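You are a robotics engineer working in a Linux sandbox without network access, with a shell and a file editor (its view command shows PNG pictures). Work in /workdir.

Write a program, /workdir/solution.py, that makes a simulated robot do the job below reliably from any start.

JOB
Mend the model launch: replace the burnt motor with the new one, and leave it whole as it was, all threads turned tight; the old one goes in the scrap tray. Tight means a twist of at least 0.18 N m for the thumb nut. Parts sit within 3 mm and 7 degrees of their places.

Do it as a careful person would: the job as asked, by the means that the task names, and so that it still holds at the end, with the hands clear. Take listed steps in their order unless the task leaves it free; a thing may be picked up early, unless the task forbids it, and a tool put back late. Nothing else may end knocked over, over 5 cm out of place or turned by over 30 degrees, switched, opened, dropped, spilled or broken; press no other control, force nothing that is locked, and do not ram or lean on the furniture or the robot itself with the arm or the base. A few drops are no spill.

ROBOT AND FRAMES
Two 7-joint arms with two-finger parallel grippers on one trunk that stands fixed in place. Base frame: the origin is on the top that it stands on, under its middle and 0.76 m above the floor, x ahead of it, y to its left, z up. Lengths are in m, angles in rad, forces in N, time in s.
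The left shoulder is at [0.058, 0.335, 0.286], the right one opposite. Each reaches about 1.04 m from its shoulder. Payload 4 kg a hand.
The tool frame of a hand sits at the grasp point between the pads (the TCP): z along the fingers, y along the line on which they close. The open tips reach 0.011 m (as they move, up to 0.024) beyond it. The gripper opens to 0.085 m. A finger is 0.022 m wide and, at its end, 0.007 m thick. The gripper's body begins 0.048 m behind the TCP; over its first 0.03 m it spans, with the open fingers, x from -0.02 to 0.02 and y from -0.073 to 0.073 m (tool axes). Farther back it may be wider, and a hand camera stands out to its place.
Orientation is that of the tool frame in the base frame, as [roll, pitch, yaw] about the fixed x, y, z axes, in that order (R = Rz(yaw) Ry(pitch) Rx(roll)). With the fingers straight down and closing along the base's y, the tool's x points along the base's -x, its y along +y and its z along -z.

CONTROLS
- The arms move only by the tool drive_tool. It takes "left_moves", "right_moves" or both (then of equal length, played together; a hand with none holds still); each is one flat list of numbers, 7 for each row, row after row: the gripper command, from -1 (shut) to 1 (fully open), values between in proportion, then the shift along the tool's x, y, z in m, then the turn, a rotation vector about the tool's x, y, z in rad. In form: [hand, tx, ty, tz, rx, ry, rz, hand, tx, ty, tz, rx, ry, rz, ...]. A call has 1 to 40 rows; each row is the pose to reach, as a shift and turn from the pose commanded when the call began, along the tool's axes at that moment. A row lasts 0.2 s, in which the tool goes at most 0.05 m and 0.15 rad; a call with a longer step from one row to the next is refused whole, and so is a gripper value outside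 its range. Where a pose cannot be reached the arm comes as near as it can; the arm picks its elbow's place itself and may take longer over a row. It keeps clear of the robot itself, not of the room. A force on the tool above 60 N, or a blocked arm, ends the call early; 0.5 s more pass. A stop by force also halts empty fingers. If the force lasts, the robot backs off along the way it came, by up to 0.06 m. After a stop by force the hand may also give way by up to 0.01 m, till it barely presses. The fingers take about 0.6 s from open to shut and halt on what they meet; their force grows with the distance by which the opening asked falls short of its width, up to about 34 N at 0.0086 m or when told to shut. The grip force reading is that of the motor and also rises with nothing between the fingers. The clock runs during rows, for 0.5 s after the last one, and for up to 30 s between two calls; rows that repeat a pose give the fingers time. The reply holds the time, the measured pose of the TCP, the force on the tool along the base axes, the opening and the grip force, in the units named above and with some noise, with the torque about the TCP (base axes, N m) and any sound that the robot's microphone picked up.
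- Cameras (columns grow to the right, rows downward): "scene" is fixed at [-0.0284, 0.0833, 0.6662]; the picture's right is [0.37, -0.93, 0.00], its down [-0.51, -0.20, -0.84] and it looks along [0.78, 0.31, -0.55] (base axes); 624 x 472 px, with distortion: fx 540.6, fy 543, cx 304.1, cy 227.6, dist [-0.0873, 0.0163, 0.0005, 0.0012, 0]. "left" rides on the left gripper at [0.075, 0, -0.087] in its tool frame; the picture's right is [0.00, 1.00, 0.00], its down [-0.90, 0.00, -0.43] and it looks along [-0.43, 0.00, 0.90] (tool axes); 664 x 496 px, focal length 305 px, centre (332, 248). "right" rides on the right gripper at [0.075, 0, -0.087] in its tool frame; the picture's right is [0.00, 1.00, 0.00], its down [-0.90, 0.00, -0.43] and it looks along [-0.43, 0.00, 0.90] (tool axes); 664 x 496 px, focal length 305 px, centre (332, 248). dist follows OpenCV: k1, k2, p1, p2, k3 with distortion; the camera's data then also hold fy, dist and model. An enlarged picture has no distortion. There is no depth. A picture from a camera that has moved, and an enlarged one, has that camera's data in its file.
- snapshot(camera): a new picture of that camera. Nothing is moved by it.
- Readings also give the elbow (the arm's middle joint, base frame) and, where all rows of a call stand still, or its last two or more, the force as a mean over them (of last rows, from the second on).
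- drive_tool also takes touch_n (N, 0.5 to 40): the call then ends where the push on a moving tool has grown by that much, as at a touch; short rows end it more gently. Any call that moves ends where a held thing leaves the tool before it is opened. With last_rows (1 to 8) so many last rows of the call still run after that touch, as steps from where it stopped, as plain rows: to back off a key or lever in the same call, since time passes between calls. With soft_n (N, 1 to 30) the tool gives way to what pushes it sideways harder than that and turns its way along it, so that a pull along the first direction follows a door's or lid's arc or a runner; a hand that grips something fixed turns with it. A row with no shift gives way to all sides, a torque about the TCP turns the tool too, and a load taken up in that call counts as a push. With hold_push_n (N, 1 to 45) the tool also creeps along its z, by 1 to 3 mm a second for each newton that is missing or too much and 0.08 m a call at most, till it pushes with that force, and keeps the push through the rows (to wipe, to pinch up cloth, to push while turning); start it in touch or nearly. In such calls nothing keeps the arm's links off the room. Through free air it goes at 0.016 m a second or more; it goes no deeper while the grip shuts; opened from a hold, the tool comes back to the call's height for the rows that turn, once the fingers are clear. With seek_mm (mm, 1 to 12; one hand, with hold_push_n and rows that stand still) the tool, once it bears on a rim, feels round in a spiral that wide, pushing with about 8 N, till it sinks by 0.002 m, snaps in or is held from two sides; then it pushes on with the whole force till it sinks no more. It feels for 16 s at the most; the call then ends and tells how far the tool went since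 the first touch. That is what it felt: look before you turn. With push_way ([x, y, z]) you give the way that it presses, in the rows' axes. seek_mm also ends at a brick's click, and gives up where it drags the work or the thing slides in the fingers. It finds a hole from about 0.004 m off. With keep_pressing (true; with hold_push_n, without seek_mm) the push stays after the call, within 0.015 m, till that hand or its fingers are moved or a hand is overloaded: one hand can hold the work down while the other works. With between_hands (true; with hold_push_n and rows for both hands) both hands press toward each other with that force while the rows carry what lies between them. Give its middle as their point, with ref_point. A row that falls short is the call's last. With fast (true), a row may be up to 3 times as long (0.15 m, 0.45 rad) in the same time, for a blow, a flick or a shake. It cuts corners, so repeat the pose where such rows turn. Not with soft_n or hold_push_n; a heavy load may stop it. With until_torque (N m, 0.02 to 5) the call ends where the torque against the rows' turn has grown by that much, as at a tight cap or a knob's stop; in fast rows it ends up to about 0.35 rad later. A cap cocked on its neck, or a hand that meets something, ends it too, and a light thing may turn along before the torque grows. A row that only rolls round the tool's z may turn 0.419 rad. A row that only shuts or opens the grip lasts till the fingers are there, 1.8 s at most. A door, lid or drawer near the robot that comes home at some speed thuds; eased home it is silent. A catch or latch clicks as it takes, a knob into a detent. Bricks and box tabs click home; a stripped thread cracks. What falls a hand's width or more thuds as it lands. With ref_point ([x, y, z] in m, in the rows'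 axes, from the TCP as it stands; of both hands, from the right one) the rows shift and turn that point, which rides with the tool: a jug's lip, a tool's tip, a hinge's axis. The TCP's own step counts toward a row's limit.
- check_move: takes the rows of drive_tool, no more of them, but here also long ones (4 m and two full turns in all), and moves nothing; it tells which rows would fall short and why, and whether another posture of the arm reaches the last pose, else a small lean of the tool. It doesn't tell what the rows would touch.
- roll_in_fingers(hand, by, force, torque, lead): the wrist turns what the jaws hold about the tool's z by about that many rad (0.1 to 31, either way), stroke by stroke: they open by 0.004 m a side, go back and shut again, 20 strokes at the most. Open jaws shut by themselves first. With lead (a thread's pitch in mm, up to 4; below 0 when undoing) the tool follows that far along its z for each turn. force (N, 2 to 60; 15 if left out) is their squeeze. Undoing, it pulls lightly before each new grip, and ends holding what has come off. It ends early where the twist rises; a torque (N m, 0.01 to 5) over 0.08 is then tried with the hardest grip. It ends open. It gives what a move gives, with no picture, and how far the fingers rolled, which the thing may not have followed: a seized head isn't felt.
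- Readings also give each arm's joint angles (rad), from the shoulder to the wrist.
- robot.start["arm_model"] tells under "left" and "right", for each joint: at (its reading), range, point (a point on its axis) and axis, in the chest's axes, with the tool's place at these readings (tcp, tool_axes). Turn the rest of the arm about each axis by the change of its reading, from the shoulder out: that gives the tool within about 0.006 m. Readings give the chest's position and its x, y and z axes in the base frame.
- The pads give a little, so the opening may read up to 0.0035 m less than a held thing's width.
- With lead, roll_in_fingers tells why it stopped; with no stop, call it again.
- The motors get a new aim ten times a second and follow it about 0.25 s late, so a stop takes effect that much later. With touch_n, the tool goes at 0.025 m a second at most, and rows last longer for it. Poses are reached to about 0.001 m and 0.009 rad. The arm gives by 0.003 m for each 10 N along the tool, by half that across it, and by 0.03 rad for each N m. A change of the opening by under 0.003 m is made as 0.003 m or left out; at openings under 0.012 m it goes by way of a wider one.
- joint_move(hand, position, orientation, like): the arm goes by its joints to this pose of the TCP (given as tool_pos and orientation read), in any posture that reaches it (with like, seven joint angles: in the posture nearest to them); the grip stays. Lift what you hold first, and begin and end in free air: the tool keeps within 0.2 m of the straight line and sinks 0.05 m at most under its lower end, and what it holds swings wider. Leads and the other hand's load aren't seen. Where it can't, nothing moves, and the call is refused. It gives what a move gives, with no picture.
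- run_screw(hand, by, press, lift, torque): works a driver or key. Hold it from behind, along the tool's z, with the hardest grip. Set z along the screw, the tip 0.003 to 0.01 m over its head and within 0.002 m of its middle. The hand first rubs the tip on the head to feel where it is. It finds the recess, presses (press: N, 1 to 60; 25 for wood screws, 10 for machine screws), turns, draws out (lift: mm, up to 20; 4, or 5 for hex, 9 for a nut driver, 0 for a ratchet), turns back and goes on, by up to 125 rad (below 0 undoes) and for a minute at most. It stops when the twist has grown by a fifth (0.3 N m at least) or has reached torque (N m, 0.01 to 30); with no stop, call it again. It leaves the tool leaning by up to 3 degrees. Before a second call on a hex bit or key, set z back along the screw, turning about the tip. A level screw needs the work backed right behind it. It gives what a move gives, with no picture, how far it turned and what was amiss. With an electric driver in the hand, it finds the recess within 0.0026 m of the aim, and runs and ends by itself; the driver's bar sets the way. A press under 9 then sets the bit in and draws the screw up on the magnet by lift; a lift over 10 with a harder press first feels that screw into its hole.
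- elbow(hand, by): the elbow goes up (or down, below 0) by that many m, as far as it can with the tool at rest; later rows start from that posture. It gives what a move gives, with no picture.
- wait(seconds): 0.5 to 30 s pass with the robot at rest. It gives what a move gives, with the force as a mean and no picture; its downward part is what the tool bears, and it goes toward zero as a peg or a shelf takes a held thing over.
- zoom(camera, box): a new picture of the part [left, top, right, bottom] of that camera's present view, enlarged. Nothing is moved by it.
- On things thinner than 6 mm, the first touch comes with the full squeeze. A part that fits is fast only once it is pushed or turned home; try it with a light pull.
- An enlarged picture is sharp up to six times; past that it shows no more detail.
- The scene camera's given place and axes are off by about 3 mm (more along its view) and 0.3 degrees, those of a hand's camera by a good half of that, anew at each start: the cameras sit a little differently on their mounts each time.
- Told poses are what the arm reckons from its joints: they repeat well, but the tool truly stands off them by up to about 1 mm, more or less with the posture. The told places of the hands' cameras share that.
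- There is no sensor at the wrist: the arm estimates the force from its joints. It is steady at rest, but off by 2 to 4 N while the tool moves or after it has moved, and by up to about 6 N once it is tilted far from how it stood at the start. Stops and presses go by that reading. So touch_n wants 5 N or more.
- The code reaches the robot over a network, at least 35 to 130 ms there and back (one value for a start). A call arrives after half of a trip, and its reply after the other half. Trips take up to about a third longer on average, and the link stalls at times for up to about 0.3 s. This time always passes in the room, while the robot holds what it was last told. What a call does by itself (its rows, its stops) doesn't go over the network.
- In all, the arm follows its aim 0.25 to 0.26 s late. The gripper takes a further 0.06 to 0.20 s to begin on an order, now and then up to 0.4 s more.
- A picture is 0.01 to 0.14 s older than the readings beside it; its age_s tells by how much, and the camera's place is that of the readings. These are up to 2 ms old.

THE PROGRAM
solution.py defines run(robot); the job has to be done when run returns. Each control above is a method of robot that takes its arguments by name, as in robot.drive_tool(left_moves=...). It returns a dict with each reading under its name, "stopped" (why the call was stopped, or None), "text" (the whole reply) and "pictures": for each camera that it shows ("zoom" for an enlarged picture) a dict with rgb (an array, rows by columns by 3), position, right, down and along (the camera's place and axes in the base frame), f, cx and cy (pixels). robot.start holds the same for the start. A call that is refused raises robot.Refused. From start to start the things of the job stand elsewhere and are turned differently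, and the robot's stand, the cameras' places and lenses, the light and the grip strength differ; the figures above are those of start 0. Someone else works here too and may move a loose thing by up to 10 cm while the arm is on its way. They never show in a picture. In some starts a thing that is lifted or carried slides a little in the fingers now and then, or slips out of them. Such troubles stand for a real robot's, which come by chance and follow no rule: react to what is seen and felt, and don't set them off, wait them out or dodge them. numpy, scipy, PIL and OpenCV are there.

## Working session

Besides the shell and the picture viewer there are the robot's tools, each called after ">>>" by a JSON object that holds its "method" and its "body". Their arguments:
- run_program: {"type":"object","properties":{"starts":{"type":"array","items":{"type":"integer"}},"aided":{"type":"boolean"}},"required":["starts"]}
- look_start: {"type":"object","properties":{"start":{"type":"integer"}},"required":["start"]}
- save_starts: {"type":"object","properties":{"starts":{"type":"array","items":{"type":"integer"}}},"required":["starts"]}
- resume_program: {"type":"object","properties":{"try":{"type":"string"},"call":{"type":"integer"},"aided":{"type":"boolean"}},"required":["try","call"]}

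Start 0 reads:
t: 0.0
left_tool_pos: [0.4418, 0.6096, 0.2918]
left_orientation: [-3.14, 0.0, -3.14]
left_force: [0.0, 0.0, 0.0]
left_ft_torque: [0.0, 0.0, 0.0]
left_gripper_width: 0.0851
left_grasp_force: 0.1
left_joint angles: [-0.379, 0.419, 0.394, 1.398, -0.161, 1.358, -2.367]
left_elbow: [0.2192, 0.399, 0.6689]
right_tool_pos: [0.3757, 0.0175, 0.2869]
right_orientation: [-3.14, 0.0, -3.141]
right_force: [0.0, 0.0, 0.0]
right_ft_torque: [0.0, 0.0, 0.0]
right_gripper_width: 0.0851
right_grasp_force: 0.0
right_joint angles: [0.822, 0.403, -0.014, 1.414, 0.005, 1.325, 2.306]
right_elbow: [0.1761, -0.2131, 0.6729]
chest position: [-0.0, -0.0001, 0.2858]
chest axes: [[1.0, 0.0004, 0.0], [-0.0004, 1.0, 0.0], [0.0, 0.0, 1.0]]
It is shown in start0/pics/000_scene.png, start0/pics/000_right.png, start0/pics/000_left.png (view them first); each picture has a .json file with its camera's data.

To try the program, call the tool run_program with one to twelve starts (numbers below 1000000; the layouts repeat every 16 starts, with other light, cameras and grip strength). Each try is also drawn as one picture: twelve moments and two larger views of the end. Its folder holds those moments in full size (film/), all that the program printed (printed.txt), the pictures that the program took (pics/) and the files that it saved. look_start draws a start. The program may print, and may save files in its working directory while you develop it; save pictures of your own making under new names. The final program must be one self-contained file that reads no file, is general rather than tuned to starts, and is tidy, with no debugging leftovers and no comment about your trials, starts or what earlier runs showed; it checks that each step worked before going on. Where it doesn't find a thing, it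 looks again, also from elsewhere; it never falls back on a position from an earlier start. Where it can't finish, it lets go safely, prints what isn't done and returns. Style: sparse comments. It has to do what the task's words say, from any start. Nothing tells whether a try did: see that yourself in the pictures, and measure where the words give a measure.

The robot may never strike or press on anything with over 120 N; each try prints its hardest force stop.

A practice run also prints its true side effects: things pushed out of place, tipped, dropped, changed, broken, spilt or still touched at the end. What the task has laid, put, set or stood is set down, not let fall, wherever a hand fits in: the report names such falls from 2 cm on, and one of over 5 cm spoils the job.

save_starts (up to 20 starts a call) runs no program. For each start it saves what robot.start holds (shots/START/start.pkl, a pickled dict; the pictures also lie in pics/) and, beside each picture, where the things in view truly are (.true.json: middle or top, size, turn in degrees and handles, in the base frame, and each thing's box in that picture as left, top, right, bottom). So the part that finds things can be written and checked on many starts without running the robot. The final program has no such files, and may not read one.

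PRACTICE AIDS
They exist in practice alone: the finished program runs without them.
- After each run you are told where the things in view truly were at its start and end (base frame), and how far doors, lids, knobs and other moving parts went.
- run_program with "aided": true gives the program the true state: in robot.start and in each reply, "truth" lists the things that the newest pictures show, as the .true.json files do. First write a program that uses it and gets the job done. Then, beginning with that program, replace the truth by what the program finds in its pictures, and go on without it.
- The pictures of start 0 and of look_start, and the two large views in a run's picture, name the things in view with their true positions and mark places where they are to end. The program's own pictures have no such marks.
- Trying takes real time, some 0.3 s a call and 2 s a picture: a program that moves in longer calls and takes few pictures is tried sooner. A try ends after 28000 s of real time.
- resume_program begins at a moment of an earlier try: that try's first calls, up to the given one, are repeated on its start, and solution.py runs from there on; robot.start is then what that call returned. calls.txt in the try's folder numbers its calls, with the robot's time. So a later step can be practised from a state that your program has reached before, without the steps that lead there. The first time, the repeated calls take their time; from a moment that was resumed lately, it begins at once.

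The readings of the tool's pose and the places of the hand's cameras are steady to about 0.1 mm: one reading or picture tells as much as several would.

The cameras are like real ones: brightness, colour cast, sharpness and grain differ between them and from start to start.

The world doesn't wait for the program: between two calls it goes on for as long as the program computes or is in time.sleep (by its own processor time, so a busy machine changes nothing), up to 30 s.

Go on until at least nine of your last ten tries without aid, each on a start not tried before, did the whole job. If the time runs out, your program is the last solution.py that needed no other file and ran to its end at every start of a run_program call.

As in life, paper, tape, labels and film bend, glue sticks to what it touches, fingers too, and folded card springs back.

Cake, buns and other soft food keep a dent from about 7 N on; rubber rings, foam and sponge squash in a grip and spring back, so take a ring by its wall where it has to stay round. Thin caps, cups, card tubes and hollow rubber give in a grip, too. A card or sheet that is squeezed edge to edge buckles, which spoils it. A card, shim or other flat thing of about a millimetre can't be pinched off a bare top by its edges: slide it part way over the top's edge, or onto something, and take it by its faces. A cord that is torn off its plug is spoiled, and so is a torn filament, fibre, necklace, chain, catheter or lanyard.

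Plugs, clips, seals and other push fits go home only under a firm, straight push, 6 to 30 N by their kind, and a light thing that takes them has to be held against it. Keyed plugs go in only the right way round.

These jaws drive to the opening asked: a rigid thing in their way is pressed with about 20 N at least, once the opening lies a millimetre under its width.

```bash
cd /workdir; ls -laR . | head -60; cat start0/pics/*.json; nproc; free -g; python3 -V; python3 -c "import cv2, scipy, numpy; print(cv2.__version__, scipy.__version__, numpy.__version__)"
```

```text
.:
total 16
drwxr-xr-x  4 agent agent 4096 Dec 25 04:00 .
drwxr-xr-x 22 root  root  4096 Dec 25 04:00 ..
drwxr-xr-x  2 agent agent 4096 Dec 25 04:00 pics
drwxr-xr-x  3 agent agent 4096 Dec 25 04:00 start0

./pics:
total 8
drwxr-xr-x 2 agent agent 4096 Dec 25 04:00 .
drwxr-xr-x 4 agent agent 4096 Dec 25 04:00 ..

./start0:
total 12
drwxr-xr-x 3 agent agent 4096 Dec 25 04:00 .
drwxr-xr-x 4 agent agent 4096 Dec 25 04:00 ..
drwxr-xr-x 2 agent agent 4096 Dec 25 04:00 pics

./start0/pics:
total 1236
drwxr-xr-x 2 agent agent   4096 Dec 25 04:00 .
drwxr-xr-x 3 agent agent   4096 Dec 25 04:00 ..
-rw-r--r-- 1 agent agent    195 Jan  1  1970 000_left.json
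-rw-r--r-- 1 agent agent 457197 Jan  1  1970 000_left.png
-rw-r--r-- 1 agent agent    192 Jan  1  1970 000_right.json
-rw-r--r-- 1 agent agent 387576 Jan  1  1970 000_right.png
-rw-r--r-- 1 agent agent    277 Jan  1  1970 000_scene.json
-rw-r--r-- 1 agent agent 395091 Jan  1  1970 000_scene.png
{"position": [0.3656, 0.6104, 0.3787], "right": [-0.0021, 1.0, 0.0005], "down": [0.9029, 0.0017, 0.4298], "along": [0.4298, 0.0013, -0.9029], "f": 304.7, "cx": 332.0, "cy": 248.0, "age_s": 0.049}{"position": [0.2993, 0.0178, 0.3744], "right": [-0.0004, 1.0, 0.0008], "down": [0.9028, 0.0, 0.4302], "along": [0.4302, 0.0009, -0.9028], "f": 304.7, "cx": 332.0, "cy": 248.0, "age_s": 0.036}{"position": [-0.0284, 0.0833, 0.6662], "right": [0.3749, -0.9271, 0.0], "down": [-0.5055, -0.2044, -0.8383], "along": [0.7772, 0.3142, -0.5452], "f": 540.6, "cx": 304.1, "cy": 227.6, "fy": 543.0, "dist": [-0.0873, 0.0163, 0.0005, 0.0012, 0], "model": "radial", "age_s": 0.061}2
               total        used        free      shared  buff/cache   available
Mem:               3           0           3           0           0           3
Swap:              0           0           0
Python 3.13.15
4.12.0 1.16.1 2.3.5
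```

View /workdir/start0/pics/000_scene.png

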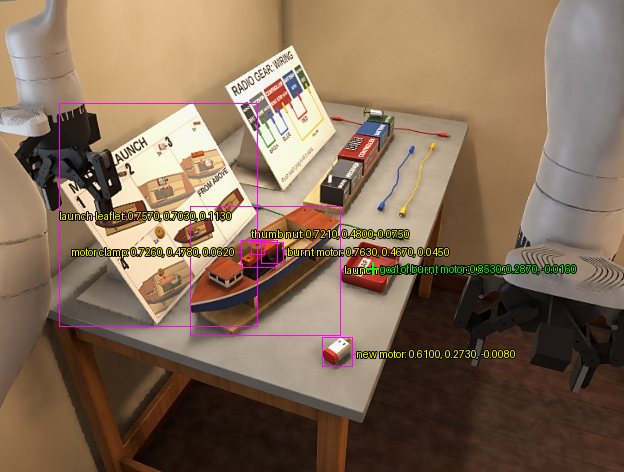

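View /workdir/start0/pics/000_right.png

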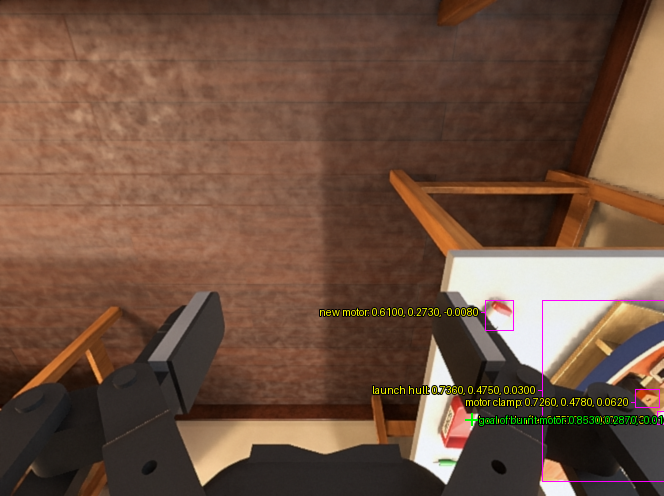

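View /workdir/start0/pics/000_left.png

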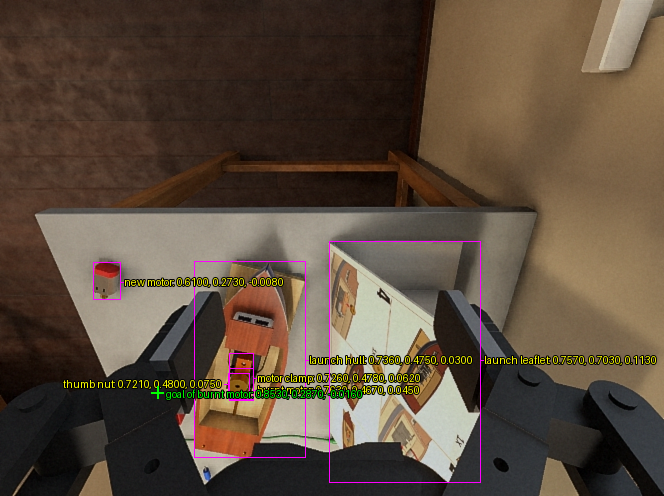

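>>> {"method": "save_starts", "body": {"starts": [0,1,2,3,4,5,6,7,8,9,10,11,12,13,14,15]}}

```text
shots/0: start.pkl, pics/000_scene.true.json, pics/000_right.true.json, pics/000_left.true.json
shots/1: start.pkl, pics/000_scene.true.json, pics/000_right.true.json, pics/000_left.true.json
shots/2: start.pkl, pics/000_scene.true.json, pics/000_right.true.json, pics/000_left.true.json
shots/3: start.pkl, pics/000_scene.true.json, pics/000_right.true.json, pics/000_left.true.json
shots/4: start.pkl, pics/000_scene.true.json, pics/000_right.true.json, pics/000_left.true.json
shots/5: start.pkl, pics/000_scene.true.json, pics/000_right.true.json, pics/000_left.true.json
shots/6: start.pkl, pics/000_scene.true.json, pics/000_right.true.json, pics/000_left.true.json
shots/7: start.pkl, pics/000_scene.true.json, pics/000_right.true.json, pics/000_left.true.json
shots/8: start.pkl, pics/000_scene.true.json, pics/000_right.true.json, pics/000_left.true.json
shots/9: start.pkl, pics/000_scene.true.json, pics/000_right.true.json, pics/000_left.true.json
shots/10: start.pkl, pics/000_scene.true.json, pics/000_right.true.json, pics/000_left.true.json
shots/11: start.pkl, pics/000_scene.true.json, pics/000_right.true.json, pics/000_left.true.json
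shots/12: start.pkl, pics/000_scene.true.json, pics/000_right.true.json, pics/000_left.true.json
shots/13: start.pkl, pics/000_scene.true.json, pics/000_right.true.json, pics/000_left.true.json
shots/14: start.pkl, pics/000_scene.true.json, pics/000_right.true.json, pics/000_left.true.json
shots/15: start.pkl, pics/000_scene.true.json, pics/000_right.true.json, pics/000_left.true.json
```

```bash
cd /workdir; ls -R shots | head -40; cat shots/0/pics/*.true.json
```

```text
shots:
0
1
10
11
12
13
14
15
2
3
4
5
6
7
8
9

shots/0:
pics
start.pkl

shots/0/pics:
000_left.json
000_left.png
000_left.true.json
000_right.json
000_right.png
000_right.true.json
000_scene.json
000_scene.png
000_scene.true.json

shots/1:
pics
start.pkl

shots/1/pics:
000_left.json
000_left.png
{"time_s": 0.0, "things": [{"name": "launch hull", "centre": [0.736, 0.475, 0.03], "size": [0.38, 0.12, 0.1], "yaw": -17.0, "tilt": 0, "foot_top_z": [-0.02, 0.08], "box": [194, 261, 305, 457]}, {"name": "new motor", "centre": [0.61, 0.273, -0.008], "size": [0.057, 0.03, 0.023], "yaw": -23.0, "tilt": 0, "foot_top_z": [-0.02, 0.003], "box": [93, 262, 120, 299]}, {"name": "motor clamp", "centre": [0.726, 0.478, 0.062], "size": [0.08, 0.02, 0.01], "yaw": -17.0, "tilt": 0, "foot_top_z": [0.057, 0.067], "box": [229, 353, 253, 399]}, {"name": "thumb nut", "centre": [0.721, 0.48, 0.075], "size": [0.027, 0.027, 0.016], "yaw": -17.0, "tilt": 0, "foot_top_z": [0.067, 0.083], "box": [228, 373, 249, 393]}, {"name": "burnt motor", "centre": [0.763, 0.467, 0.045], "size": [0.057, 0.03, 0.023], "yaw": -17.0, "tilt": 0, "foot_top_z": [0.034, 0.057], "box": [229, 368, 253, 400]}, {"name": "scrap tray", "top": [0.853, 0.287, -0.016], "size": [0.11, 0.08], "yaw": -4.0}, {"name": "launch leaflet", "centre": [0.757, 0.703, 0.113],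 "size": [0.42, 0.193, 0.265], "yaw": 0.0, "tilt": 0, "foot_top_z": [-0.02, 0.245], "box": [329, 241, 480, 482]}]}{"time_s": 0.0, "things": [{"name": "launch hull", "centre": [0.736, 0.475, 0.03], "size": [0.38, 0.12, 0.1], "yaw": -17.0, "tilt": 0, "foot_top_z": [-0.02, 0.08], "box": [542, 300, 664, 481]}, {"name": "new motor", "centre": [0.61, 0.273, -0.008], "size": [0.057, 0.03, 0.023], "yaw": -23.0, "tilt": 0, "foot_top_z": [-0.02, 0.003], "box": [485, 300, 513, 330]}, {"name": "motor clamp", "centre": [0.726, 0.478, 0.062], "size": [0.08, 0.02, 0.01], "yaw": -17.0, "tilt": 0, "foot_top_z": [0.057, 0.067], "box": [635, 389, 659, 407]}, {"name": "thumb nut", "centre": [0.721, 0.48, 0.075], "size": [0.027, 0.027, 0.016], "yaw": -17.0, "tilt": 0, "foot_top_z": [0.067, 0.083]}, {"name": "burnt motor", "centre": [0.763, 0.467, 0.045], "size": [0.057, 0.03, 0.023], "yaw": -17.0, "tilt": 0, "foot_top_z": [0.034, 0.057]}, {"name": "scrap tray", "top": [0.853, 0.287, -0.016], "size": [0.11, 0.08], "yaw": -4.0}, {"name": "launch leaflet", "centre": [0.757, 0.703, 0.113], "size": [0.42, 0.193, 0.265], "yaw": 0.0, "tilt": 0, "foot_top_z": [-0.02, 0.245], "box": [657, 411, 664, 424]}]}{"time_s": 0.0, "things": [{"name": "launch hull", "centre": [0.736, 0.475, 0.03], "size": [0.38, 0.12, 0.1], "yaw": -17.0, "tilt": 0, "foot_top_z": [-0.02, 0.08], "box": [190, 206, 340, 335]}, {"name": "new motor", "centre": [0.61, 0.273, -0.008], "size": [0.057, 0.03, 0.023], "yaw": -23.0, "tilt": 0, "foot_top_z": [-0.02, 0.003], "box": [322, 337, 352, 366]}, {"name": "motor clamp", "centre": [0.726, 0.478, 0.062], "size": [0.08, 0.02, 0.01], "yaw": -17.0, "tilt": 0, "foot_top_z": [0.057, 0.067], "box": [241, 240, 277, 267]}, {"name": "thumb nut", "centre": [0.721, 0.48, 0.075], "size": [0.027, 0.027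, 0.016], "yaw": -17.0, "tilt": 0, "foot_top_z": [0.067, 0.083], "box": [251, 241, 264, 254]}, {"name": "burnt motor", "centre": [0.763, 0.467, 0.045], "size": [0.057, 0.03, 0.023], "yaw": -17.0, "tilt": 0, "foot_top_z": [0.034, 0.057], "box": [261, 242, 283, 263]}, {"name": "scrap tray", "top": [0.853, 0.287, -0.016], "size": [0.11, 0.08], "yaw": -4.0}, {"name": "launch leaflet", "centre": [0.757, 0.703, 0.113], "size": [0.42, 0.193, 0.265], "yaw": 0.0, "tilt": 0, "foot_top_z": [-0.02, 0.245], "box": [59, 103, 257, 326]}]}
```

```bash
cd /workdir; cat > tools_list.py <<'E'
import json,pickle,sys,numpy as np
for s in range(16):
    st=pickle.load(open(f'shots/{s}/start.pkl','rb'))
    T={}
    for c in ['scene','left','right']:
        for t in json.load(open(f'shots/{s}/pics/000_{c}.true.json'))['things']: T[t['name']]=t
    print('start',s,'L',st['left_tool_pos'],'R',st['right_tool_pos'], 'cam',np.round(st['pictures']['scene']['position'],2),np.round(st['pictures']['scene']['along'],2))
    for n,t in T.items(): print('   ',n,t.get('centre',t.get('top')),t['size'],t['yaw'])
print(st.keys()); print(st['text']); print(st['arm_model'])
print({k:(v if k!='rgb' else v.shape) for k,v in st['pictures']['scene'].items()})
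E
python3 tools_list.py
python3 -c "
from PIL import Image
for k in range(2):
  im=Image.new('RGB',(624*3,472*3))
  for i in range(8):
    im.paste(Image.open(f'shots/{k*8+i}/pics/000_scene.png'),((i%3)*624,(i//3)*472))
  im.save(f'pics/sheet{k}.png')
"
```

```text
start 0 L [0.4418, 0.6096, 0.2918] R [0.3757, 0.0175, 0.2869] cam [-0.03  0.08  0.67] [ 0.78  0.31 -0.55]
    launch hull [0.736, 0.475, 0.03] [0.38, 0.12, 0.1] -17.0
    new motor [0.61, 0.273, -0.008] [0.057, 0.03, 0.023] -23.0
    motor clamp [0.726, 0.478, 0.062] [0.08, 0.02, 0.01] -17.0
    thumb nut [0.721, 0.48, 0.075] [0.027, 0.027, 0.016] -17.0
    burnt motor [0.763, 0.467, 0.045] [0.057, 0.03, 0.023] -17.0
    scrap tray [0.853, 0.287, -0.016] [0.11, 0.08] -4.0
    launch leaflet [0.757, 0.703, 0.113] [0.42, 0.193, 0.265] 0.0
start 1 L [0.4328, 0.4541, 0.3065] R [0.3733, 0.0421, 0.3017] cam [1.32 0.1  0.69] [-0.71  0.29 -0.64]
    launch hull [0.724, 0.462, 0.03] [0.38, 0.12, 0.1] -17.0
    new motor [0.608, 0.294, -0.008] [0.057, 0.03, 0.023] 66.0
    motor clamp [0.714, 0.465, 0.062] [0.08, 0.02, 0.01] -17.0
    thumb nut [0.709, 0.466, 0.075] [0.027, 0.027, 0.016] -17.0
    burnt motor [0.751, 0.454, 0.045] [0.057, 0.03, 0.023] -17.0
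    scrap tray [0.834, 0.275, -0.016] [0.11, 0.08] 12.0
start 2 L [0.4156, 0.5405, 0.2708] R [0.3762, 0.0072, 0.3557] cam [1.43 0.31 0.69] [-0.8   0.03 -0.61]
    launch hull [0.751, 0.453, 0.03] [0.38, 0.12, 0.1] 2.0
    new motor [0.628, 0.283, -0.008] [0.057, 0.03, 0.023] 114.0
    motor clamp [0.74, 0.453, 0.062] [0.08, 0.02, 0.01] 2.0
    thumb nut [0.735, 0.452, 0.075] [0.027, 0.027, 0.016] 2.0
    burnt motor [0.779, 0.454, 0.045] [0.057, 0.03, 0.023] 2.0
    scrap tray [0.891, 0.29, -0.016] [0.11, 0.08] -27.0
    launch leaflet [0.744, 0.724, 0.113] [0.42, 0.193, 0.265] 8.0
start 3 L [0.416, 0.4595, 0.2926] R [0.3745, 0.0319, 0.2982] cam [1.2  0.02 0.76] [-0.61  0.32 -0.72]
    launch hull [0.701, 0.457, 0.03] [0.38, 0.12, 0.1] -7.0
    new motor [0.689, 0.306, -0.008] [0.057, 0.03, 0.023] -126.0
    motor clamp [0.691, 0.459, 0.062] [0.08, 0.02, 0.01] -7.0
    thumb nut [0.686, 0.459, 0.075] [0.027, 0.027, 0.016] -7.0
    burnt motor [0.729, 0.454, 0.045] [0.057, 0.03, 0.023] -7.0
    scrap tray [0.837, 0.274, -0.016] [0.11, 0.08] -10.0
start 4 L [0.4259, 0.5691, 0.2858] R [0.4522, 0.0827, 0.2796] cam [0.18 0.21 0.83] [ 0.63  0.2  -0.75]
    launch hull [0.74, 0.482, 0.03] [0.38, 0.12, 0.1] -2.0
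    new motor [0.615, 0.357, -0.008] [0.057, 0.03, 0.023] 112.0
    motor clamp [0.729, 0.482, 0.062] [0.08, 0.02, 0.01] -2.0
    thumb nut [0.724, 0.482, 0.075] [0.027, 0.027, 0.016] -2.0
    burnt motor [0.768, 0.481, 0.045] [0.057, 0.03, 0.023] -2.0
    scrap tray [0.761, 0.315, -0.016] [0.11, 0.08] -63.0
    launch leaflet [0.735, 0.736, 0.113] [0.42, 0.193, 0.265] -1.0
start 5 L [0.4442, 0.5583, 0.259] R [0.3715, 0.058, 0.2304] cam [ 1.09 -0.    0.82] [-0.52  0.41 -0.75]
    launch hull [0.731, 0.474, 0.03] [0.38, 0.12, 0.1] -4.0
    new motor [0.619, 0.332, -0.008] [0.057, 0.03, 0.023] -64.0
    motor clamp [0.72, 0.475, 0.062] [0.08, 0.02, 0.01] -4.0
    thumb nut [0.715, 0.475, 0.075] [0.027, 0.027, 0.016] -4.0
    burnt motor [0.759, 0.472, 0.045] [0.057, 0.03, 0.023] -4.0
    scrap tray [0.747, 0.331, -0.016] [0.11, 0.08] -178.0
    launch leaflet [0.744, 0.757, 0.113] [0.42, 0.193, 0.265] -1.0
start 6 L [0.4154, 0.4843, 0.2836] R [0.3726, 0.0504, 0.2306] cam [ 1.24 -0.04  1.18] [-0.49  0.31 -0.82]
    launch hull [0.698, 0.459, 0.03] [0.38, 0.12, 0.1] 15.0
    new motor [0.612, 0.268, -0.008] [0.057, 0.03, 0.023] -159.0
    motor clamp [0.688, 0.456, 0.062] [0.08, 0.02, 0.01] 15.0
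    thumb nut [0.683, 0.455, 0.075] [0.027, 0.027, 0.016] 15.0
    burnt motor [0.725, 0.466, 0.045] [0.057, 0.03, 0.023] 15.0
    scrap tray [0.754, 0.281, -0.016] [0.11, 0.08] -5.0
    launch leaflet [0.736, 0.706, 0.113] [0.42, 0.193, 0.265] 3.0
start 7 L [0.4596, 0.4972, 0.2863] R [0.372, 0.0585, 0.3264] cam [1.13 0.1  0.87] [-0.52  0.27 -0.81]
    launch hull [0.736, 0.496, 0.03] [0.38, 0.12, 0.1] 3.0
    new motor [0.624, 0.276, -0.008] [0.057, 0.03, 0.023] -105.0
    motor clamp [0.725, 0.495, 0.062] [0.08, 0.02, 0.01] 3.0
    thumb nut [0.72, 0.495, 0.075] [0.027, 0.027, 0.016] 3.0
    burnt motor [0.763, 0.498, 0.045] [0.057, 0.03, 0.023] 3.0
    scrap tray [0.799, 0.318, -0.016] [0.11, 0.08] 141.0
    launch leaflet [0.754, 0.755, 0.113] [0.42, 0.193, 0.265] -1.0
start 8 L [0.4387, 0.6111, 0.3014] R [0.3726, 0.0532, 0.2512] cam [1.44 0.28 0.64] [-0.82  0.1  -0.57]
    launch hull [0.74, 0.469, 0.03] [0.38, 0.12, 0.1] -7.0
    new motor [0.664, 0.3, -0.008] [0.057, 0.03, 0.023] 8.0
    motor clamp [0.729, 0.47, 0.062] [0.08, 0.02, 0.01] -7.0
    thumb nut [0.724, 0.471, 0.075] [0.027, 0.027, 0.016] -7.0
    burnt motor [0.767, 0.465, 0.045] [0.057, 0.03, 0.023] -7.0
    scrap tray [0.821, 0.285, -0.016] [0.11, 0.08] -155.0
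start 9 L [0.4684, 0.5244, 0.3267] R [0.3757, 0.0294, 0.263] cam [ 1.18 -0.1   0.73] [-0.58  0.46 -0.68]
    launch hull [0.735, 0.463, 0.03] [0.38, 0.12, 0.1] -5.0
    new motor [0.68, 0.294, -0.008] [0.057, 0.03, 0.023] -90.0
    motor clamp [0.724, 0.464, 0.062] [0.08, 0.02, 0.01] -5.0
    thumb nut [0.719, 0.464, 0.075] [0.027, 0.027, 0.016] -5.0
    burnt motor [0.763, 0.46, 0.045] [0.057, 0.03, 0.023] -5.0
    scrap tray [0.858, 0.263, -0.016] [0.11, 0.08] -3.0
    launch leaflet [0.743, 0.704, 0.113] [0.42, 0.193, 0.265] 6.0
start 10 L [0.439, 0.5897, 0.3114] R [0.371, 0.0626, 0.2309] cam [1.27 0.2  0.76] [-0.67  0.22 -0.71]
    launch hull [0.726, 0.519, 0.03] [0.38, 0.12, 0.1] -21.0
    new motor [0.646, 0.313, -0.008] [0.057, 0.03, 0.023] 132.0
    motor clamp [0.716, 0.522, 0.062] [0.08, 0.02, 0.01] -21.0
    thumb nut [0.711, 0.524, 0.075] [0.027, 0.027, 0.016] -21.0
    burnt motor [0.752, 0.509, 0.045] [0.057, 0.03, 0.023] -21.0
    scrap tray [0.83, 0.326, -0.016] [0.11, 0.08] 9.0
    launch leaflet [0.743, 0.76, 0.113] [0.42, 0.193, 0.265] 1.0
start 11 L [0.4224, 0.6223, 0.297] R [0.3732, 0.0415, 0.269] cam [1.32 0.13 0.67] [-0.75  0.27 -0.61]
    launch hull [0.727, 0.497, 0.03] [0.38, 0.12, 0.1] 6.0
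    new motor [0.861, 0.338, -0.008] [0.057, 0.03, 0.023] 107.0
    motor clamp [0.716, 0.496, 0.062] [0.08, 0.02, 0.01] 6.0
    thumb nut [0.711, 0.496, 0.075] [0.027, 0.027, 0.016] 6.0
    burnt motor [0.755, 0.501, 0.045] [0.057, 0.03, 0.023] 6.0
    scrap tray [0.598, 0.275, -0.006] [0.12, 0.09, 0.028] -14.0
    launch leaflet [0.737, 0.751, 0.113] [0.42, 0.193, 0.265] -2.0
start 12 L [0.4075, 0.4387, 0.3146] R [0.3741, 0.0383, 0.3157] cam [1.39 0.23 0.69] [-0.76  0.14 -0.64]
    launch hull [0.71, 0.462, 0.03] [0.38, 0.12, 0.1] -4.0
    new motor [0.608, 0.34, -0.008] [0.057, 0.03, 0.023] -119.0
    motor clamp [0.699, 0.462, 0.062] [0.08, 0.02, 0.01] -4.0
    thumb nut [0.694, 0.463, 0.075] [0.027, 0.027, 0.016] -4.0
    burnt motor [0.738, 0.46, 0.045] [0.057, 0.03, 0.023] -4.0
    scrap tray [0.895, 0.293, -0.016] [0.11, 0.08] 37.0
start 13 L [0.3637, 0.5108, 0.355] R [0.3711, 0.0627, 0.3319] cam [ 1.36 -0.11  1.07] [-0.6   0.38 -0.71]
    launch hull [0.744, 0.46, 0.03] [0.38, 0.12, 0.1] 7.0
    new motor [0.597, 0.304, -0.008] [0.057, 0.03, 0.023] 7.0
    motor clamp [0.733, 0.459, 0.062] [0.08, 0.02, 0.01] 7.0
    thumb nut [0.728, 0.458, 0.075] [0.027, 0.027, 0.016] 7.0
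    burnt motor [0.772, 0.463, 0.045] [0.057, 0.03, 0.023] 7.0
    scrap tray [0.743, 0.293, -0.016] [0.11, 0.08] -81.0
start 14 L [0.405, 0.4785, 0.3196] R [0.3732, 0.0512, 0.2309] cam [1.34 0.08 0.66] [-0.72  0.31 -0.62]
    launch hull [0.73, 0.502, 0.03] [0.38, 0.12, 0.1] -5.0
    new motor [0.569, 0.276, -0.008] [0.057, 0.03, 0.023] -27.0
    motor clamp [0.719, 0.503, 0.062] [0.08, 0.02, 0.01] -5.0
    thumb nut [0.714, 0.503, 0.075] [0.027, 0.027, 0.016] -5.0
    burnt motor [0.758, 0.5, 0.045] [0.057, 0.03, 0.023] -5.0
    scrap tray [0.897, 0.333, -0.016] [0.11, 0.08] -155.0
start 15 L [0.3618, 0.5556, 0.3607] R [0.3762, 0.0017, 0.2654] cam [ 1.19 -0.23  0.6 ] [-0.65  0.61 -0.46]
    launch hull [0.728, 0.471, 0.03] [0.38, 0.12, 0.1] -12.0
    new motor [0.728, 0.288, -0.008] [0.057, 0.03, 0.023] -103.0
    motor clamp [0.717, 0.473, 0.062] [0.08, 0.02, 0.01] -12.0
    thumb nut [0.712, 0.474, 0.075] [0.027, 0.027, 0.016] -12.0
    burnt motor [0.755, 0.465, 0.045] [0.057, 0.03, 0.023] -12.0
    scrap tray [0.594, 0.287, -0.016] [0.11, 0.08] 161.0
dict_keys(['stopped', 'text', 't', 'left_tool_pos', 'left_orientation', 'left_force', 'left_ft_torque', 'left_gripper_width', 'left_grasp_force', 'left_joint angles', 'left_elbow', 'right_tool_pos', 'right_orientation', 'right_force', 'right_ft_torque', 'right_gripper_width', 'right_grasp_force', 'right_joint angles', 'right_elbow', 'chest position', 'chest axes', 'pictures', 'arm_model'])
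t: 0.0
left_tool_pos: [0.3618, 0.5556, 0.3607]
left_orientation: [-3.141, 0.0, -3.142]
left_force: [0.0, 0.0, 0.0]
left_ft_torque: [0.0, 0.0, 0.0]
left_gripper_width: 0.0851
left_grasp_force: 0.0
left_joint angles: [-0.361, 0.15, 0.342, 1.527, -0.051, 1.471, -2.438]
left_elbow: [0.119, 0.3581, 0.702]
right_tool_pos: [0.3762, 0.0017, 0.2654]
right_orientation: [-3.141, 0.0, 3.142]
right_force: [0.0, 0.0, 0.0]
right_ft_torque: [0.0, 0.0, 0.0]
right_gripper_width: 0.0851
right_grasp_force: 0.1
right_joint angles: [0.791, 0.391, -0.023, 1.503, 0.009, 1.246, 2.327]
right_elbow: [0.1759, -0.2201, 0.675]
chest position: [0.0, 0.0, 0.2858]
chest axes: [[1.0, 0.0, 0.0], [0.0, 1.0, 0.0], [0.0, 0.0, 1.0]]
{'left': {'at': [-0.36041, 0.15027, 0.34174, 1.52786, -0.05044, 1.47219, -2.43805], 'range': [[-3.05433, 3.05433], [-2.19911, 2.19911], [-3.05433, 3.05433], [0.03491, 2.53073], [-3.05433, 3.05433], [-2.04204, 2.04204], [-3.05433, 3.05433]], 'point': [[0.06, 0.33, -0.1283], [0.0581, 0.335, 0.0], [0.0853, 0.3521, 0.208], [0.1189, 0.3583, 0.4157], [0.2812, 0.4877, 0.3949], [0.3617, 0.5557, 0.3844], [0.3618, 0.5556, 0.217]], 'axis': [[0.0, 0.0, -1.0], [-0.3527, 0.9357, 0.0], [0.1402, 0.0528, 0.9887], [-0.6424, 0.7648, 0.0502], [0.7588, 0.6438, -0.0985], [-0.647, 0.7625, 0.0001], [-0.0001, 0.0, -1.0]], 'slides': [False, False, False, False, False, False, False], 'tcp': [0.3618, 0.5556, 0.0749], 'tool_axes': [[-1.0, -0.0002, 0.0001], [-0.0002, 1.0, 0.0], [-0.0001, 0.0, -1.0]]}, 'right': {'at': [0.79081, 0.39095, -0.02269, 1.50325, 0.00908, 1.24704, 2.3274], 'range': [[-3.05433, 3.05433], [-2.19911, 2.19911], [-3.05433, 3.05433], [0.03491, 2.53073], [-3.05433, 3.05433], [-2.04204, 2.04204], [-3.05433, 3.05433]], 'point': [[0.06, -0.33, -0.1283], [0.0638, -0.3338, 0.0], [0.1247, -0.2813,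 0.1945], [0.1765, -0.2199, 0.3891], [0.3075, -0.0717, 0.3229], [0.3762, 0.0015, 0.2893], [0.3762, 0.0017, 0.1218]], 'axis': [[0.0, 0.0, 1.0], [-0.711, 0.7032, 0.0], [-0.268, -0.271, -0.9245], [-0.7256, 0.6881, 0.0087], [-0.6505, -0.6899, 0.3177], [-0.7275, 0.6861, 0.0001], [-0.0003, -0.0005, 1.0]], 'slides': [False, False, False, False, False, False, False], 'tcp': [0.3762, 0.0018, -0.0202], 'tool_axes': [[-1.0, -0.0005, -0.0003], [-0.0005, 1.0, 0.0005], [0.0003, 0.0005, -1.0]]}}
{'position': array([ 1.1902, -0.2332,  0.603 ]), 'right': array([0.6882, 0.7255, 0.    ]), 'down': array([ 0.3317, -0.3146, -0.8894]), 'along': array([-0.6453,  0.6121, -0.4572]), 'f': 488.4, 'cx': 304.1, 'cy': 227.6, 'fy': 490.5, 'dist': array([-0.0873,  0.0163,  0.0005,  0.0012,  0.    ]), 'model': 'radial', 'age_s': 0.119, 'rgb': (472, 624, 3)}
```

View /workdir/pics/sheet0.png

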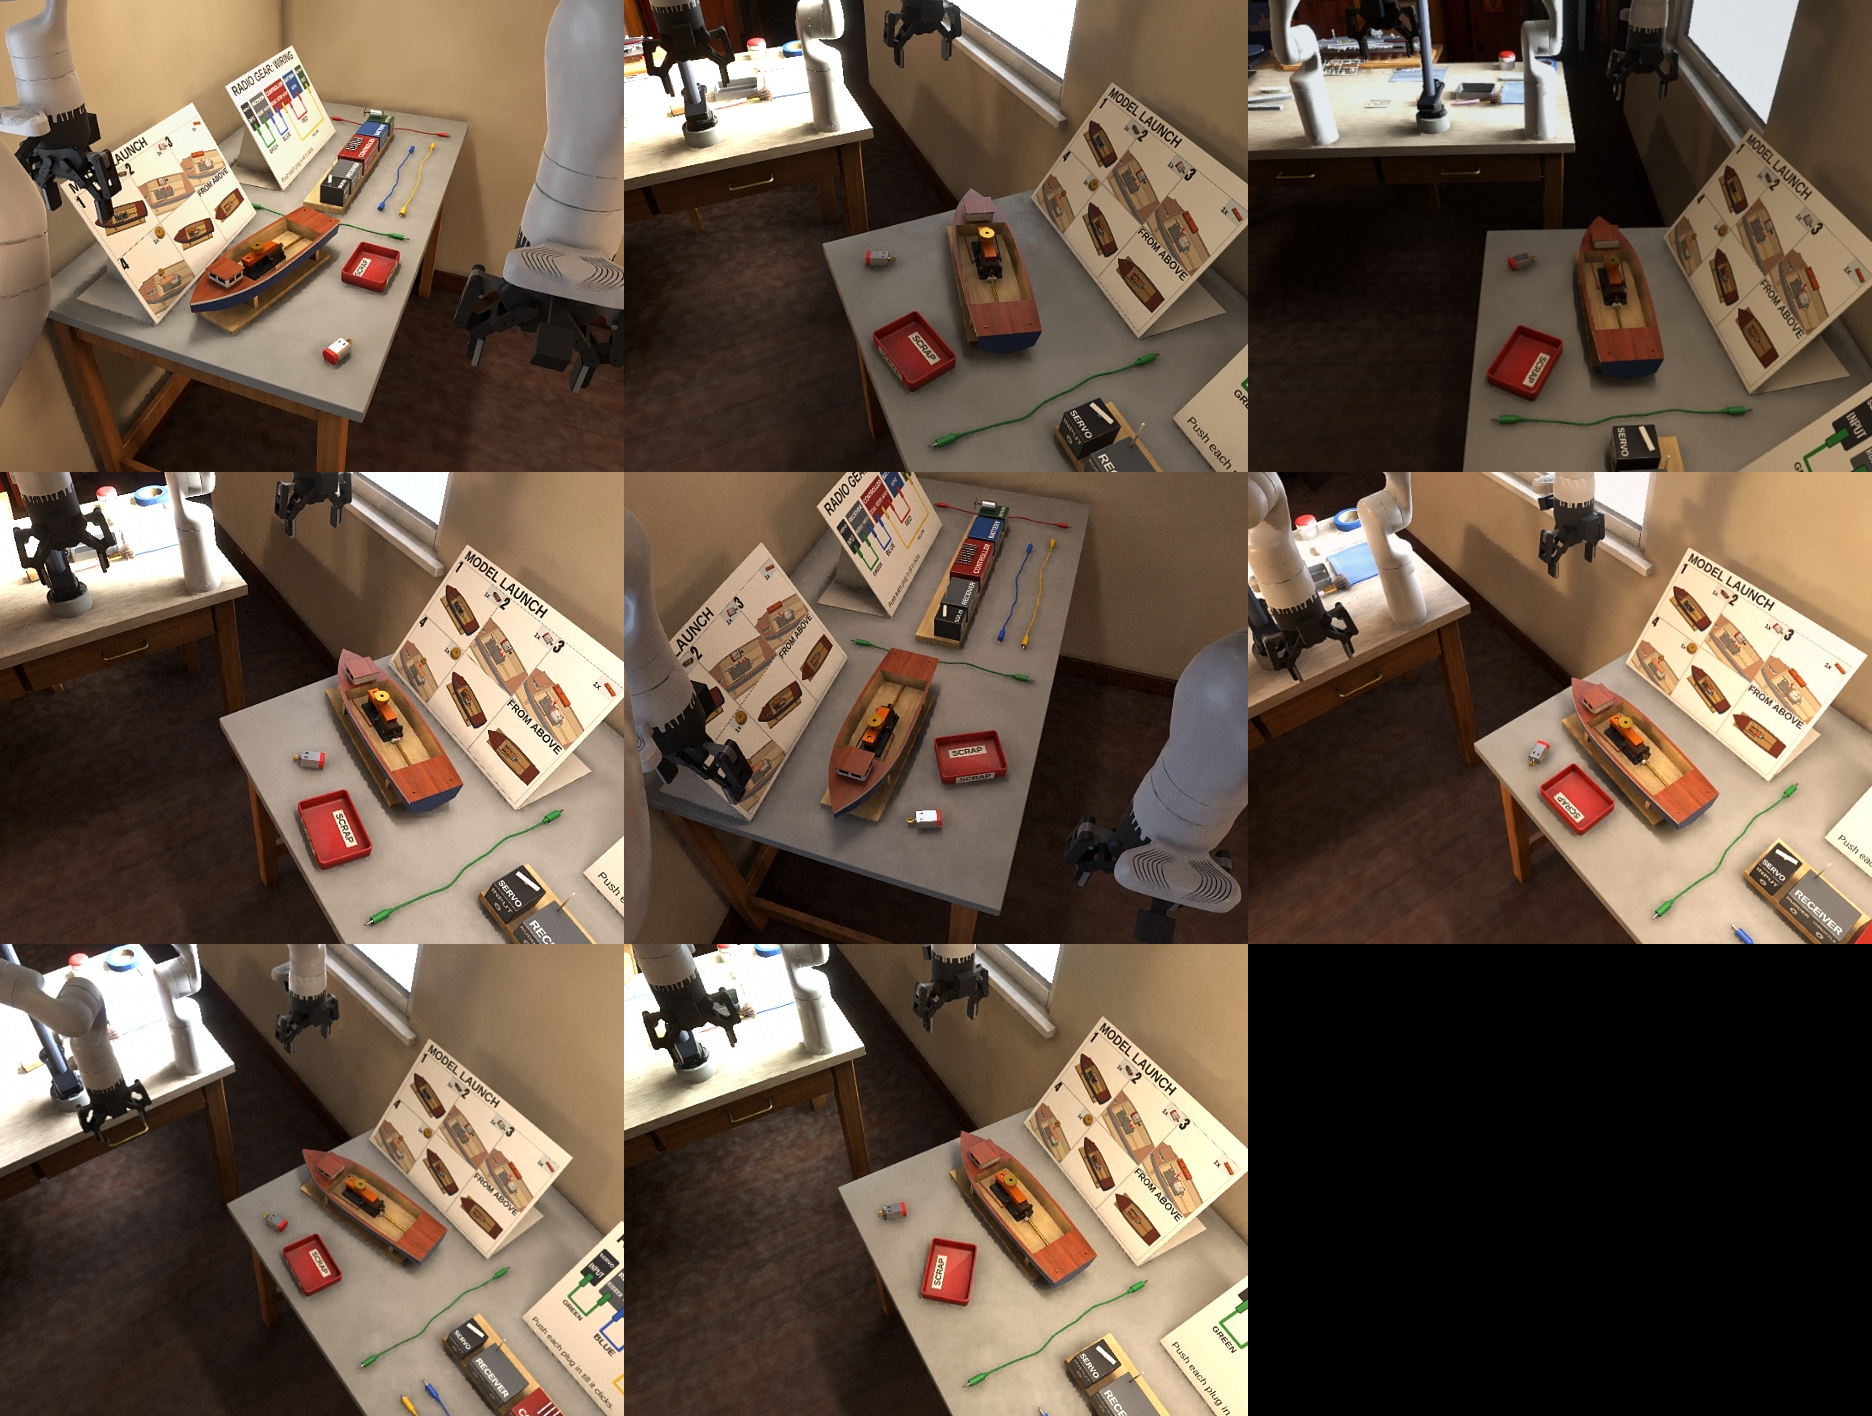

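View /workdir/pics/sheet1.png

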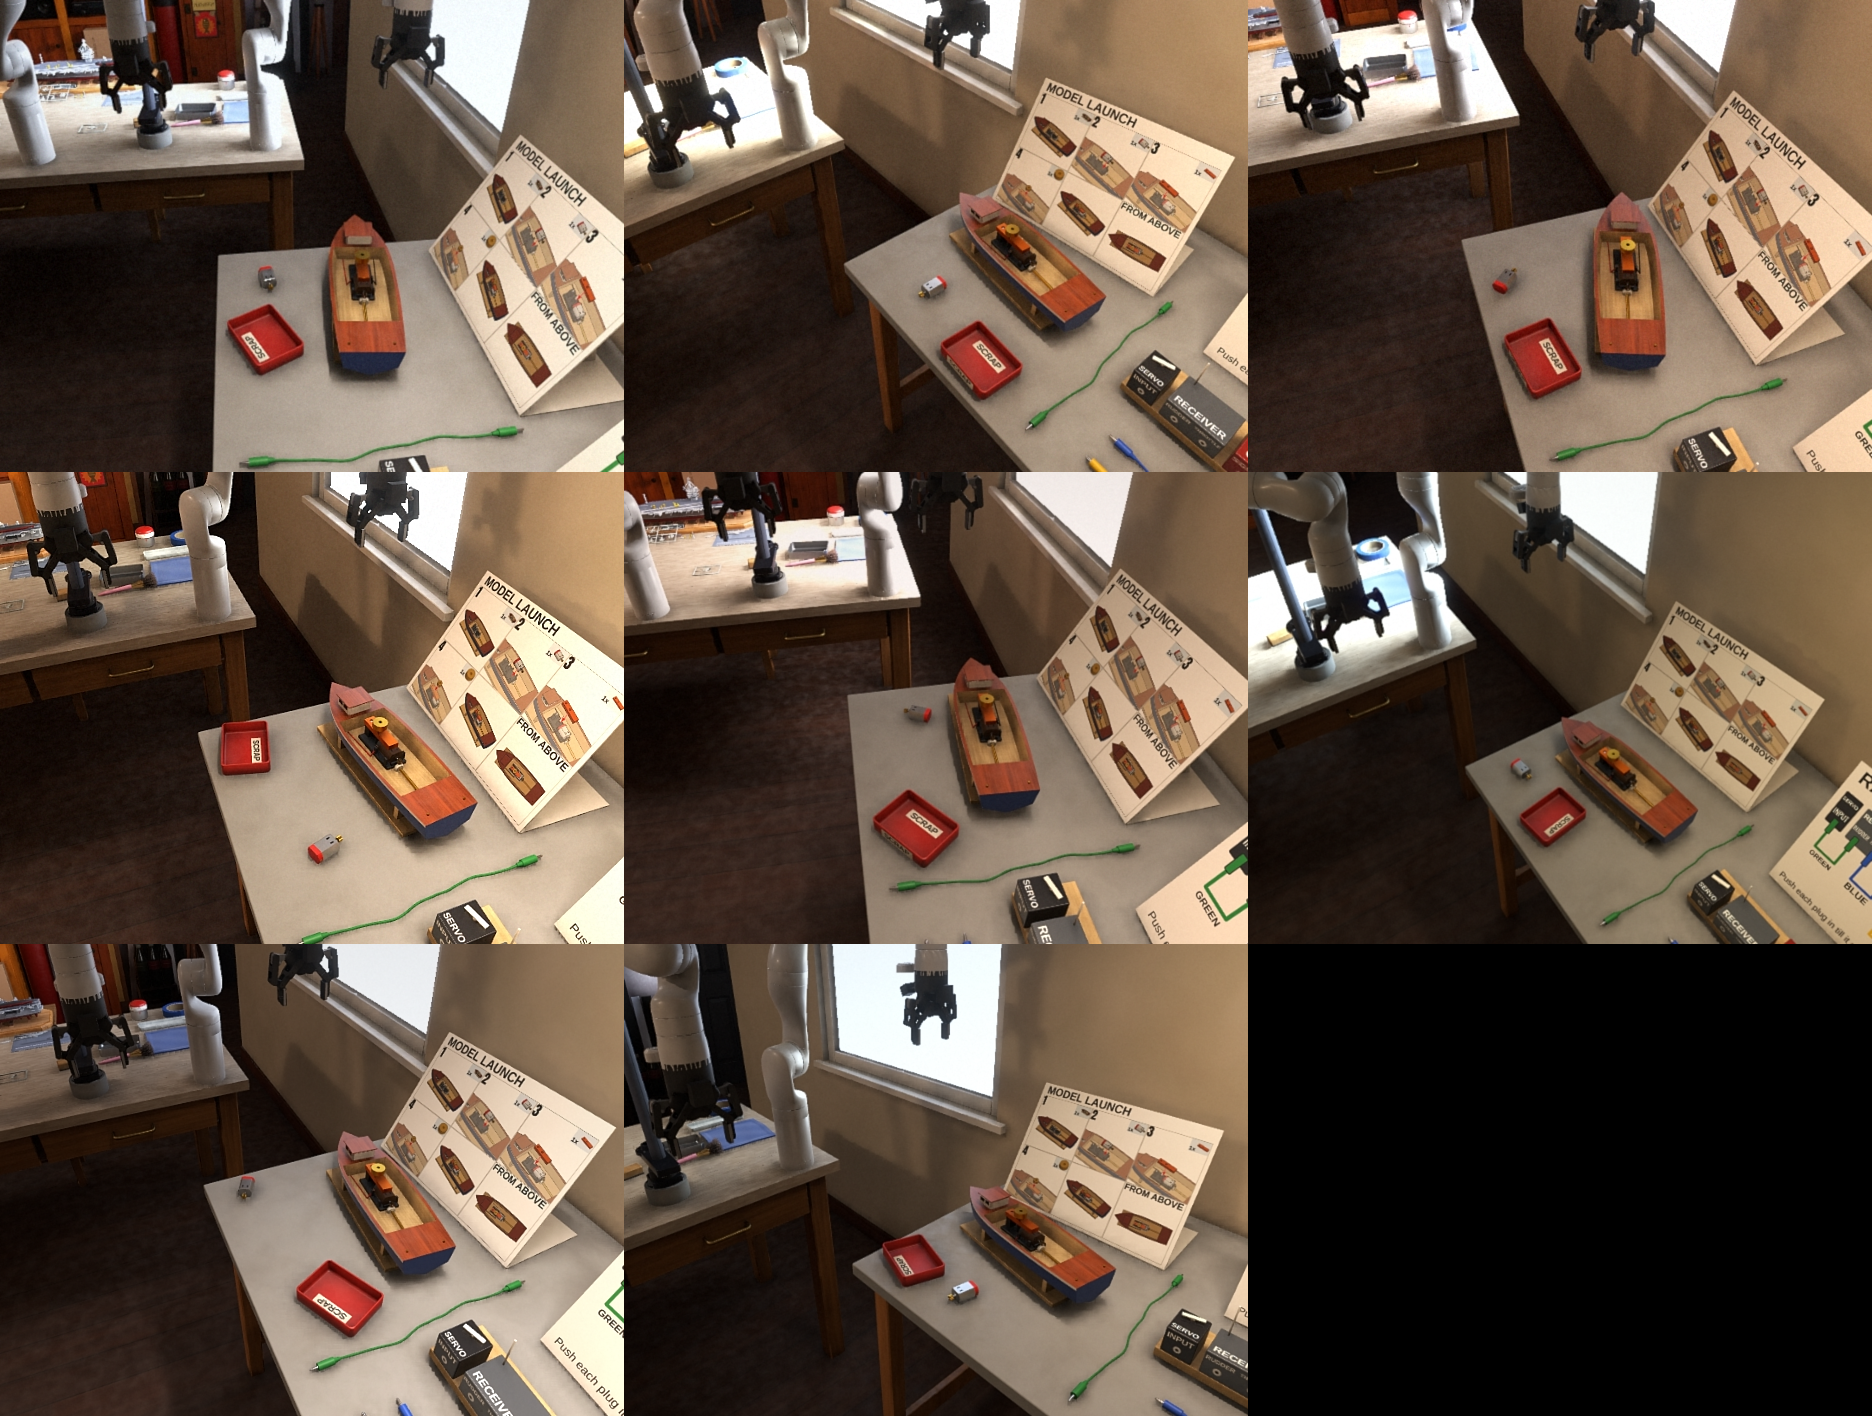

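```bash
cd /workdir; mkdir -p dev; cat > dev/base.py <<'E'
import numpy as np, cv2, pickle
from scipy.spatial.transform import Rotation as Rot

def down(yaw, pitch=0.0, roll=0.0):
    return Rot.from_euler('z', yaw).as_matrix() @ Rot.from_euler('y', pitch).as_matrix() @ Rot.from_euler('x', roll).as_matrix() @ np.diag([-1., 1., -1.])

class Arm:
    def __init__(s, robot, hand='left'):
        s.r = robot; s.h = hand; s.last = robot.start
        s.p = np.array(s.last[hand+'_tool_pos']); s.R = Rot.from_euler('xyz', s.last[hand+'_orientation']).as_matrix()
        s.g = 1.0
    def meas(s):
        return np.array(s.last[s.h+'_tool_pos']), Rot.from_euler('xyz', s.last[s.h+'_orientation']).as_matrix()
    def sync(s):
        s.p, s.R = s.meas()
    def go(s, p=None, R=None, g=None, step=0.04, hold=0, **kw):
        p = s.p if p is None else np.array(p, float); R = s.R if R is None else R
        if g is not None: s.g = g
        d = s.R.T @ (p - s.p); rv = Rot.from_matrix(s.R.T @ R).as_rotvec()
        n = int(max(1, np.ceil(np.linalg.norm(d)/step), np.ceil(np.linalg.norm(rv)/0.14)))
        n = min(n, 40-hold)
        rows = []
        for i in list(range(1, n+1)) + [n]*hold:
            rows += [s.g] + list(d*i/n) + list(rv*i/n)
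        s.last = s.r.drive_tool(**{s.h+'_moves': [float(v) for v in rows]}, **kw)
        s.p, s.R = p, R
        if s.last['stopped']: s.sync()
        return s.last
    def show(s, tag=''):
        l = s.last; h = s.h
        print(tag, 't', l['t'], 'pos', l[h+'_tool_pos'], 'ori', l[h+'_orientation'], 'F', l[h+'_force'], 'T', l[h+'_ft_torque'], 'w', l[h+'_gripper_width'], 'gf', l[h+'_grasp_force'], 'stop', l['stopped'])

def truth(rep):
    return {t['name']: t for t in rep['truth']}
def px(pic, P):
    d = np.array(P) - pic['position']
    z = d @ pic['along']
    return np.array([pic['cx'] + pic['f']*(d@pic['right'])/z, pic['cy'] + pic.get('fy',pic['f'])*(d@pic['down'])/z])
def boxat(pic, P, r):
    u, v = px(pic, P); H, W = pic['rgb'].shape[:2]
    return [int(max(0,u-r)), int(max(0,v-r*0.75)), int(min(W,u+r)), int(min(H,v+r*0.75))]
E
cat dev/base.py > solution.py; cat >> solution.py <<'E'

def run(robot):
    print(robot.start['truth'])
    T = truth(robot.start)
    a = Arm(robot)
    robot.zoom(camera='scene', box=[330, 80, 624, 340])
    nut = np.array(T['thumb nut']['centre']); yaw = np.radians(T['launch hull']['yaw'])
    ax = np.array([np.cos(yaw), np.sin(yaw), 0])
    r = a.go([0.6, 0.45, 0.3]); a.show(); print(r['text']); print(r.keys(), r['pictures'].keys())
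    r = a.go(nut + [0,0,0.10] - 0.02*ax, down(yaw)); a.show()
    pic = robot.snapshot(camera='left')['pictures']['left']
    z = robot.zoom(camera='left', box=boxat(pic, nut+0.01*ax-[0,0,0.02], 110)); print(z['text']); print({k:(v if k!='rgb' else v.shape) for k,v in z['pictures']['zoom'].items()})
    r = a.go(nut + [0,0,0.05] + 0.06*ax, down(yaw)); a.show()
    pic = robot.snapshot(camera='left')['pictures']['left']
    robot.zoom(camera='left', box=boxat(pic, nut+0.01*ax-[0,0,0.02], 150))
    r = a.go(nut + [0,0,0.15], down(yaw)); a.show()
    r = a.go(nut + [0,-0.03,0.08], down(yaw+np.pi/2, -0.4)); a.show()
    pic = robot.snapshot(camera='left')['pictures']['left']
    robot.zoom(camera='left', box=boxat(pic, nut+0.01*ax-[0,0,0.02], 140))
    r = a.go([0.74,0.42,0.22], down(np.pi/2, -0.5)); a.show()
    pic = robot.snapshot(camera='left')['pictures']['left']
    for c in ([0.61,0.72,0.17],[0.75,0.72,0.17],[0.88,0.72,0.17],[0.61,0.65,0.05],[0.75,0.65,0.05],[0.88,0.65,0.05]):
        robot.zoom(camera='left', box=boxat(pic, c, 85))
    m = np.array(T['new motor']['centre']); my = np.radians(T['new motor']['yaw'])
    r = a.go(m + [0,0,0.2], down(0)); a.show()
    r = a.go(m + [0,0,0.06], down(0)); a.show()
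    pic = robot.snapshot(camera='left')['pictures']['left']
    robot.zoom(camera='left', box=boxat(pic, m, 90))
E
```

```text
(no output)
```

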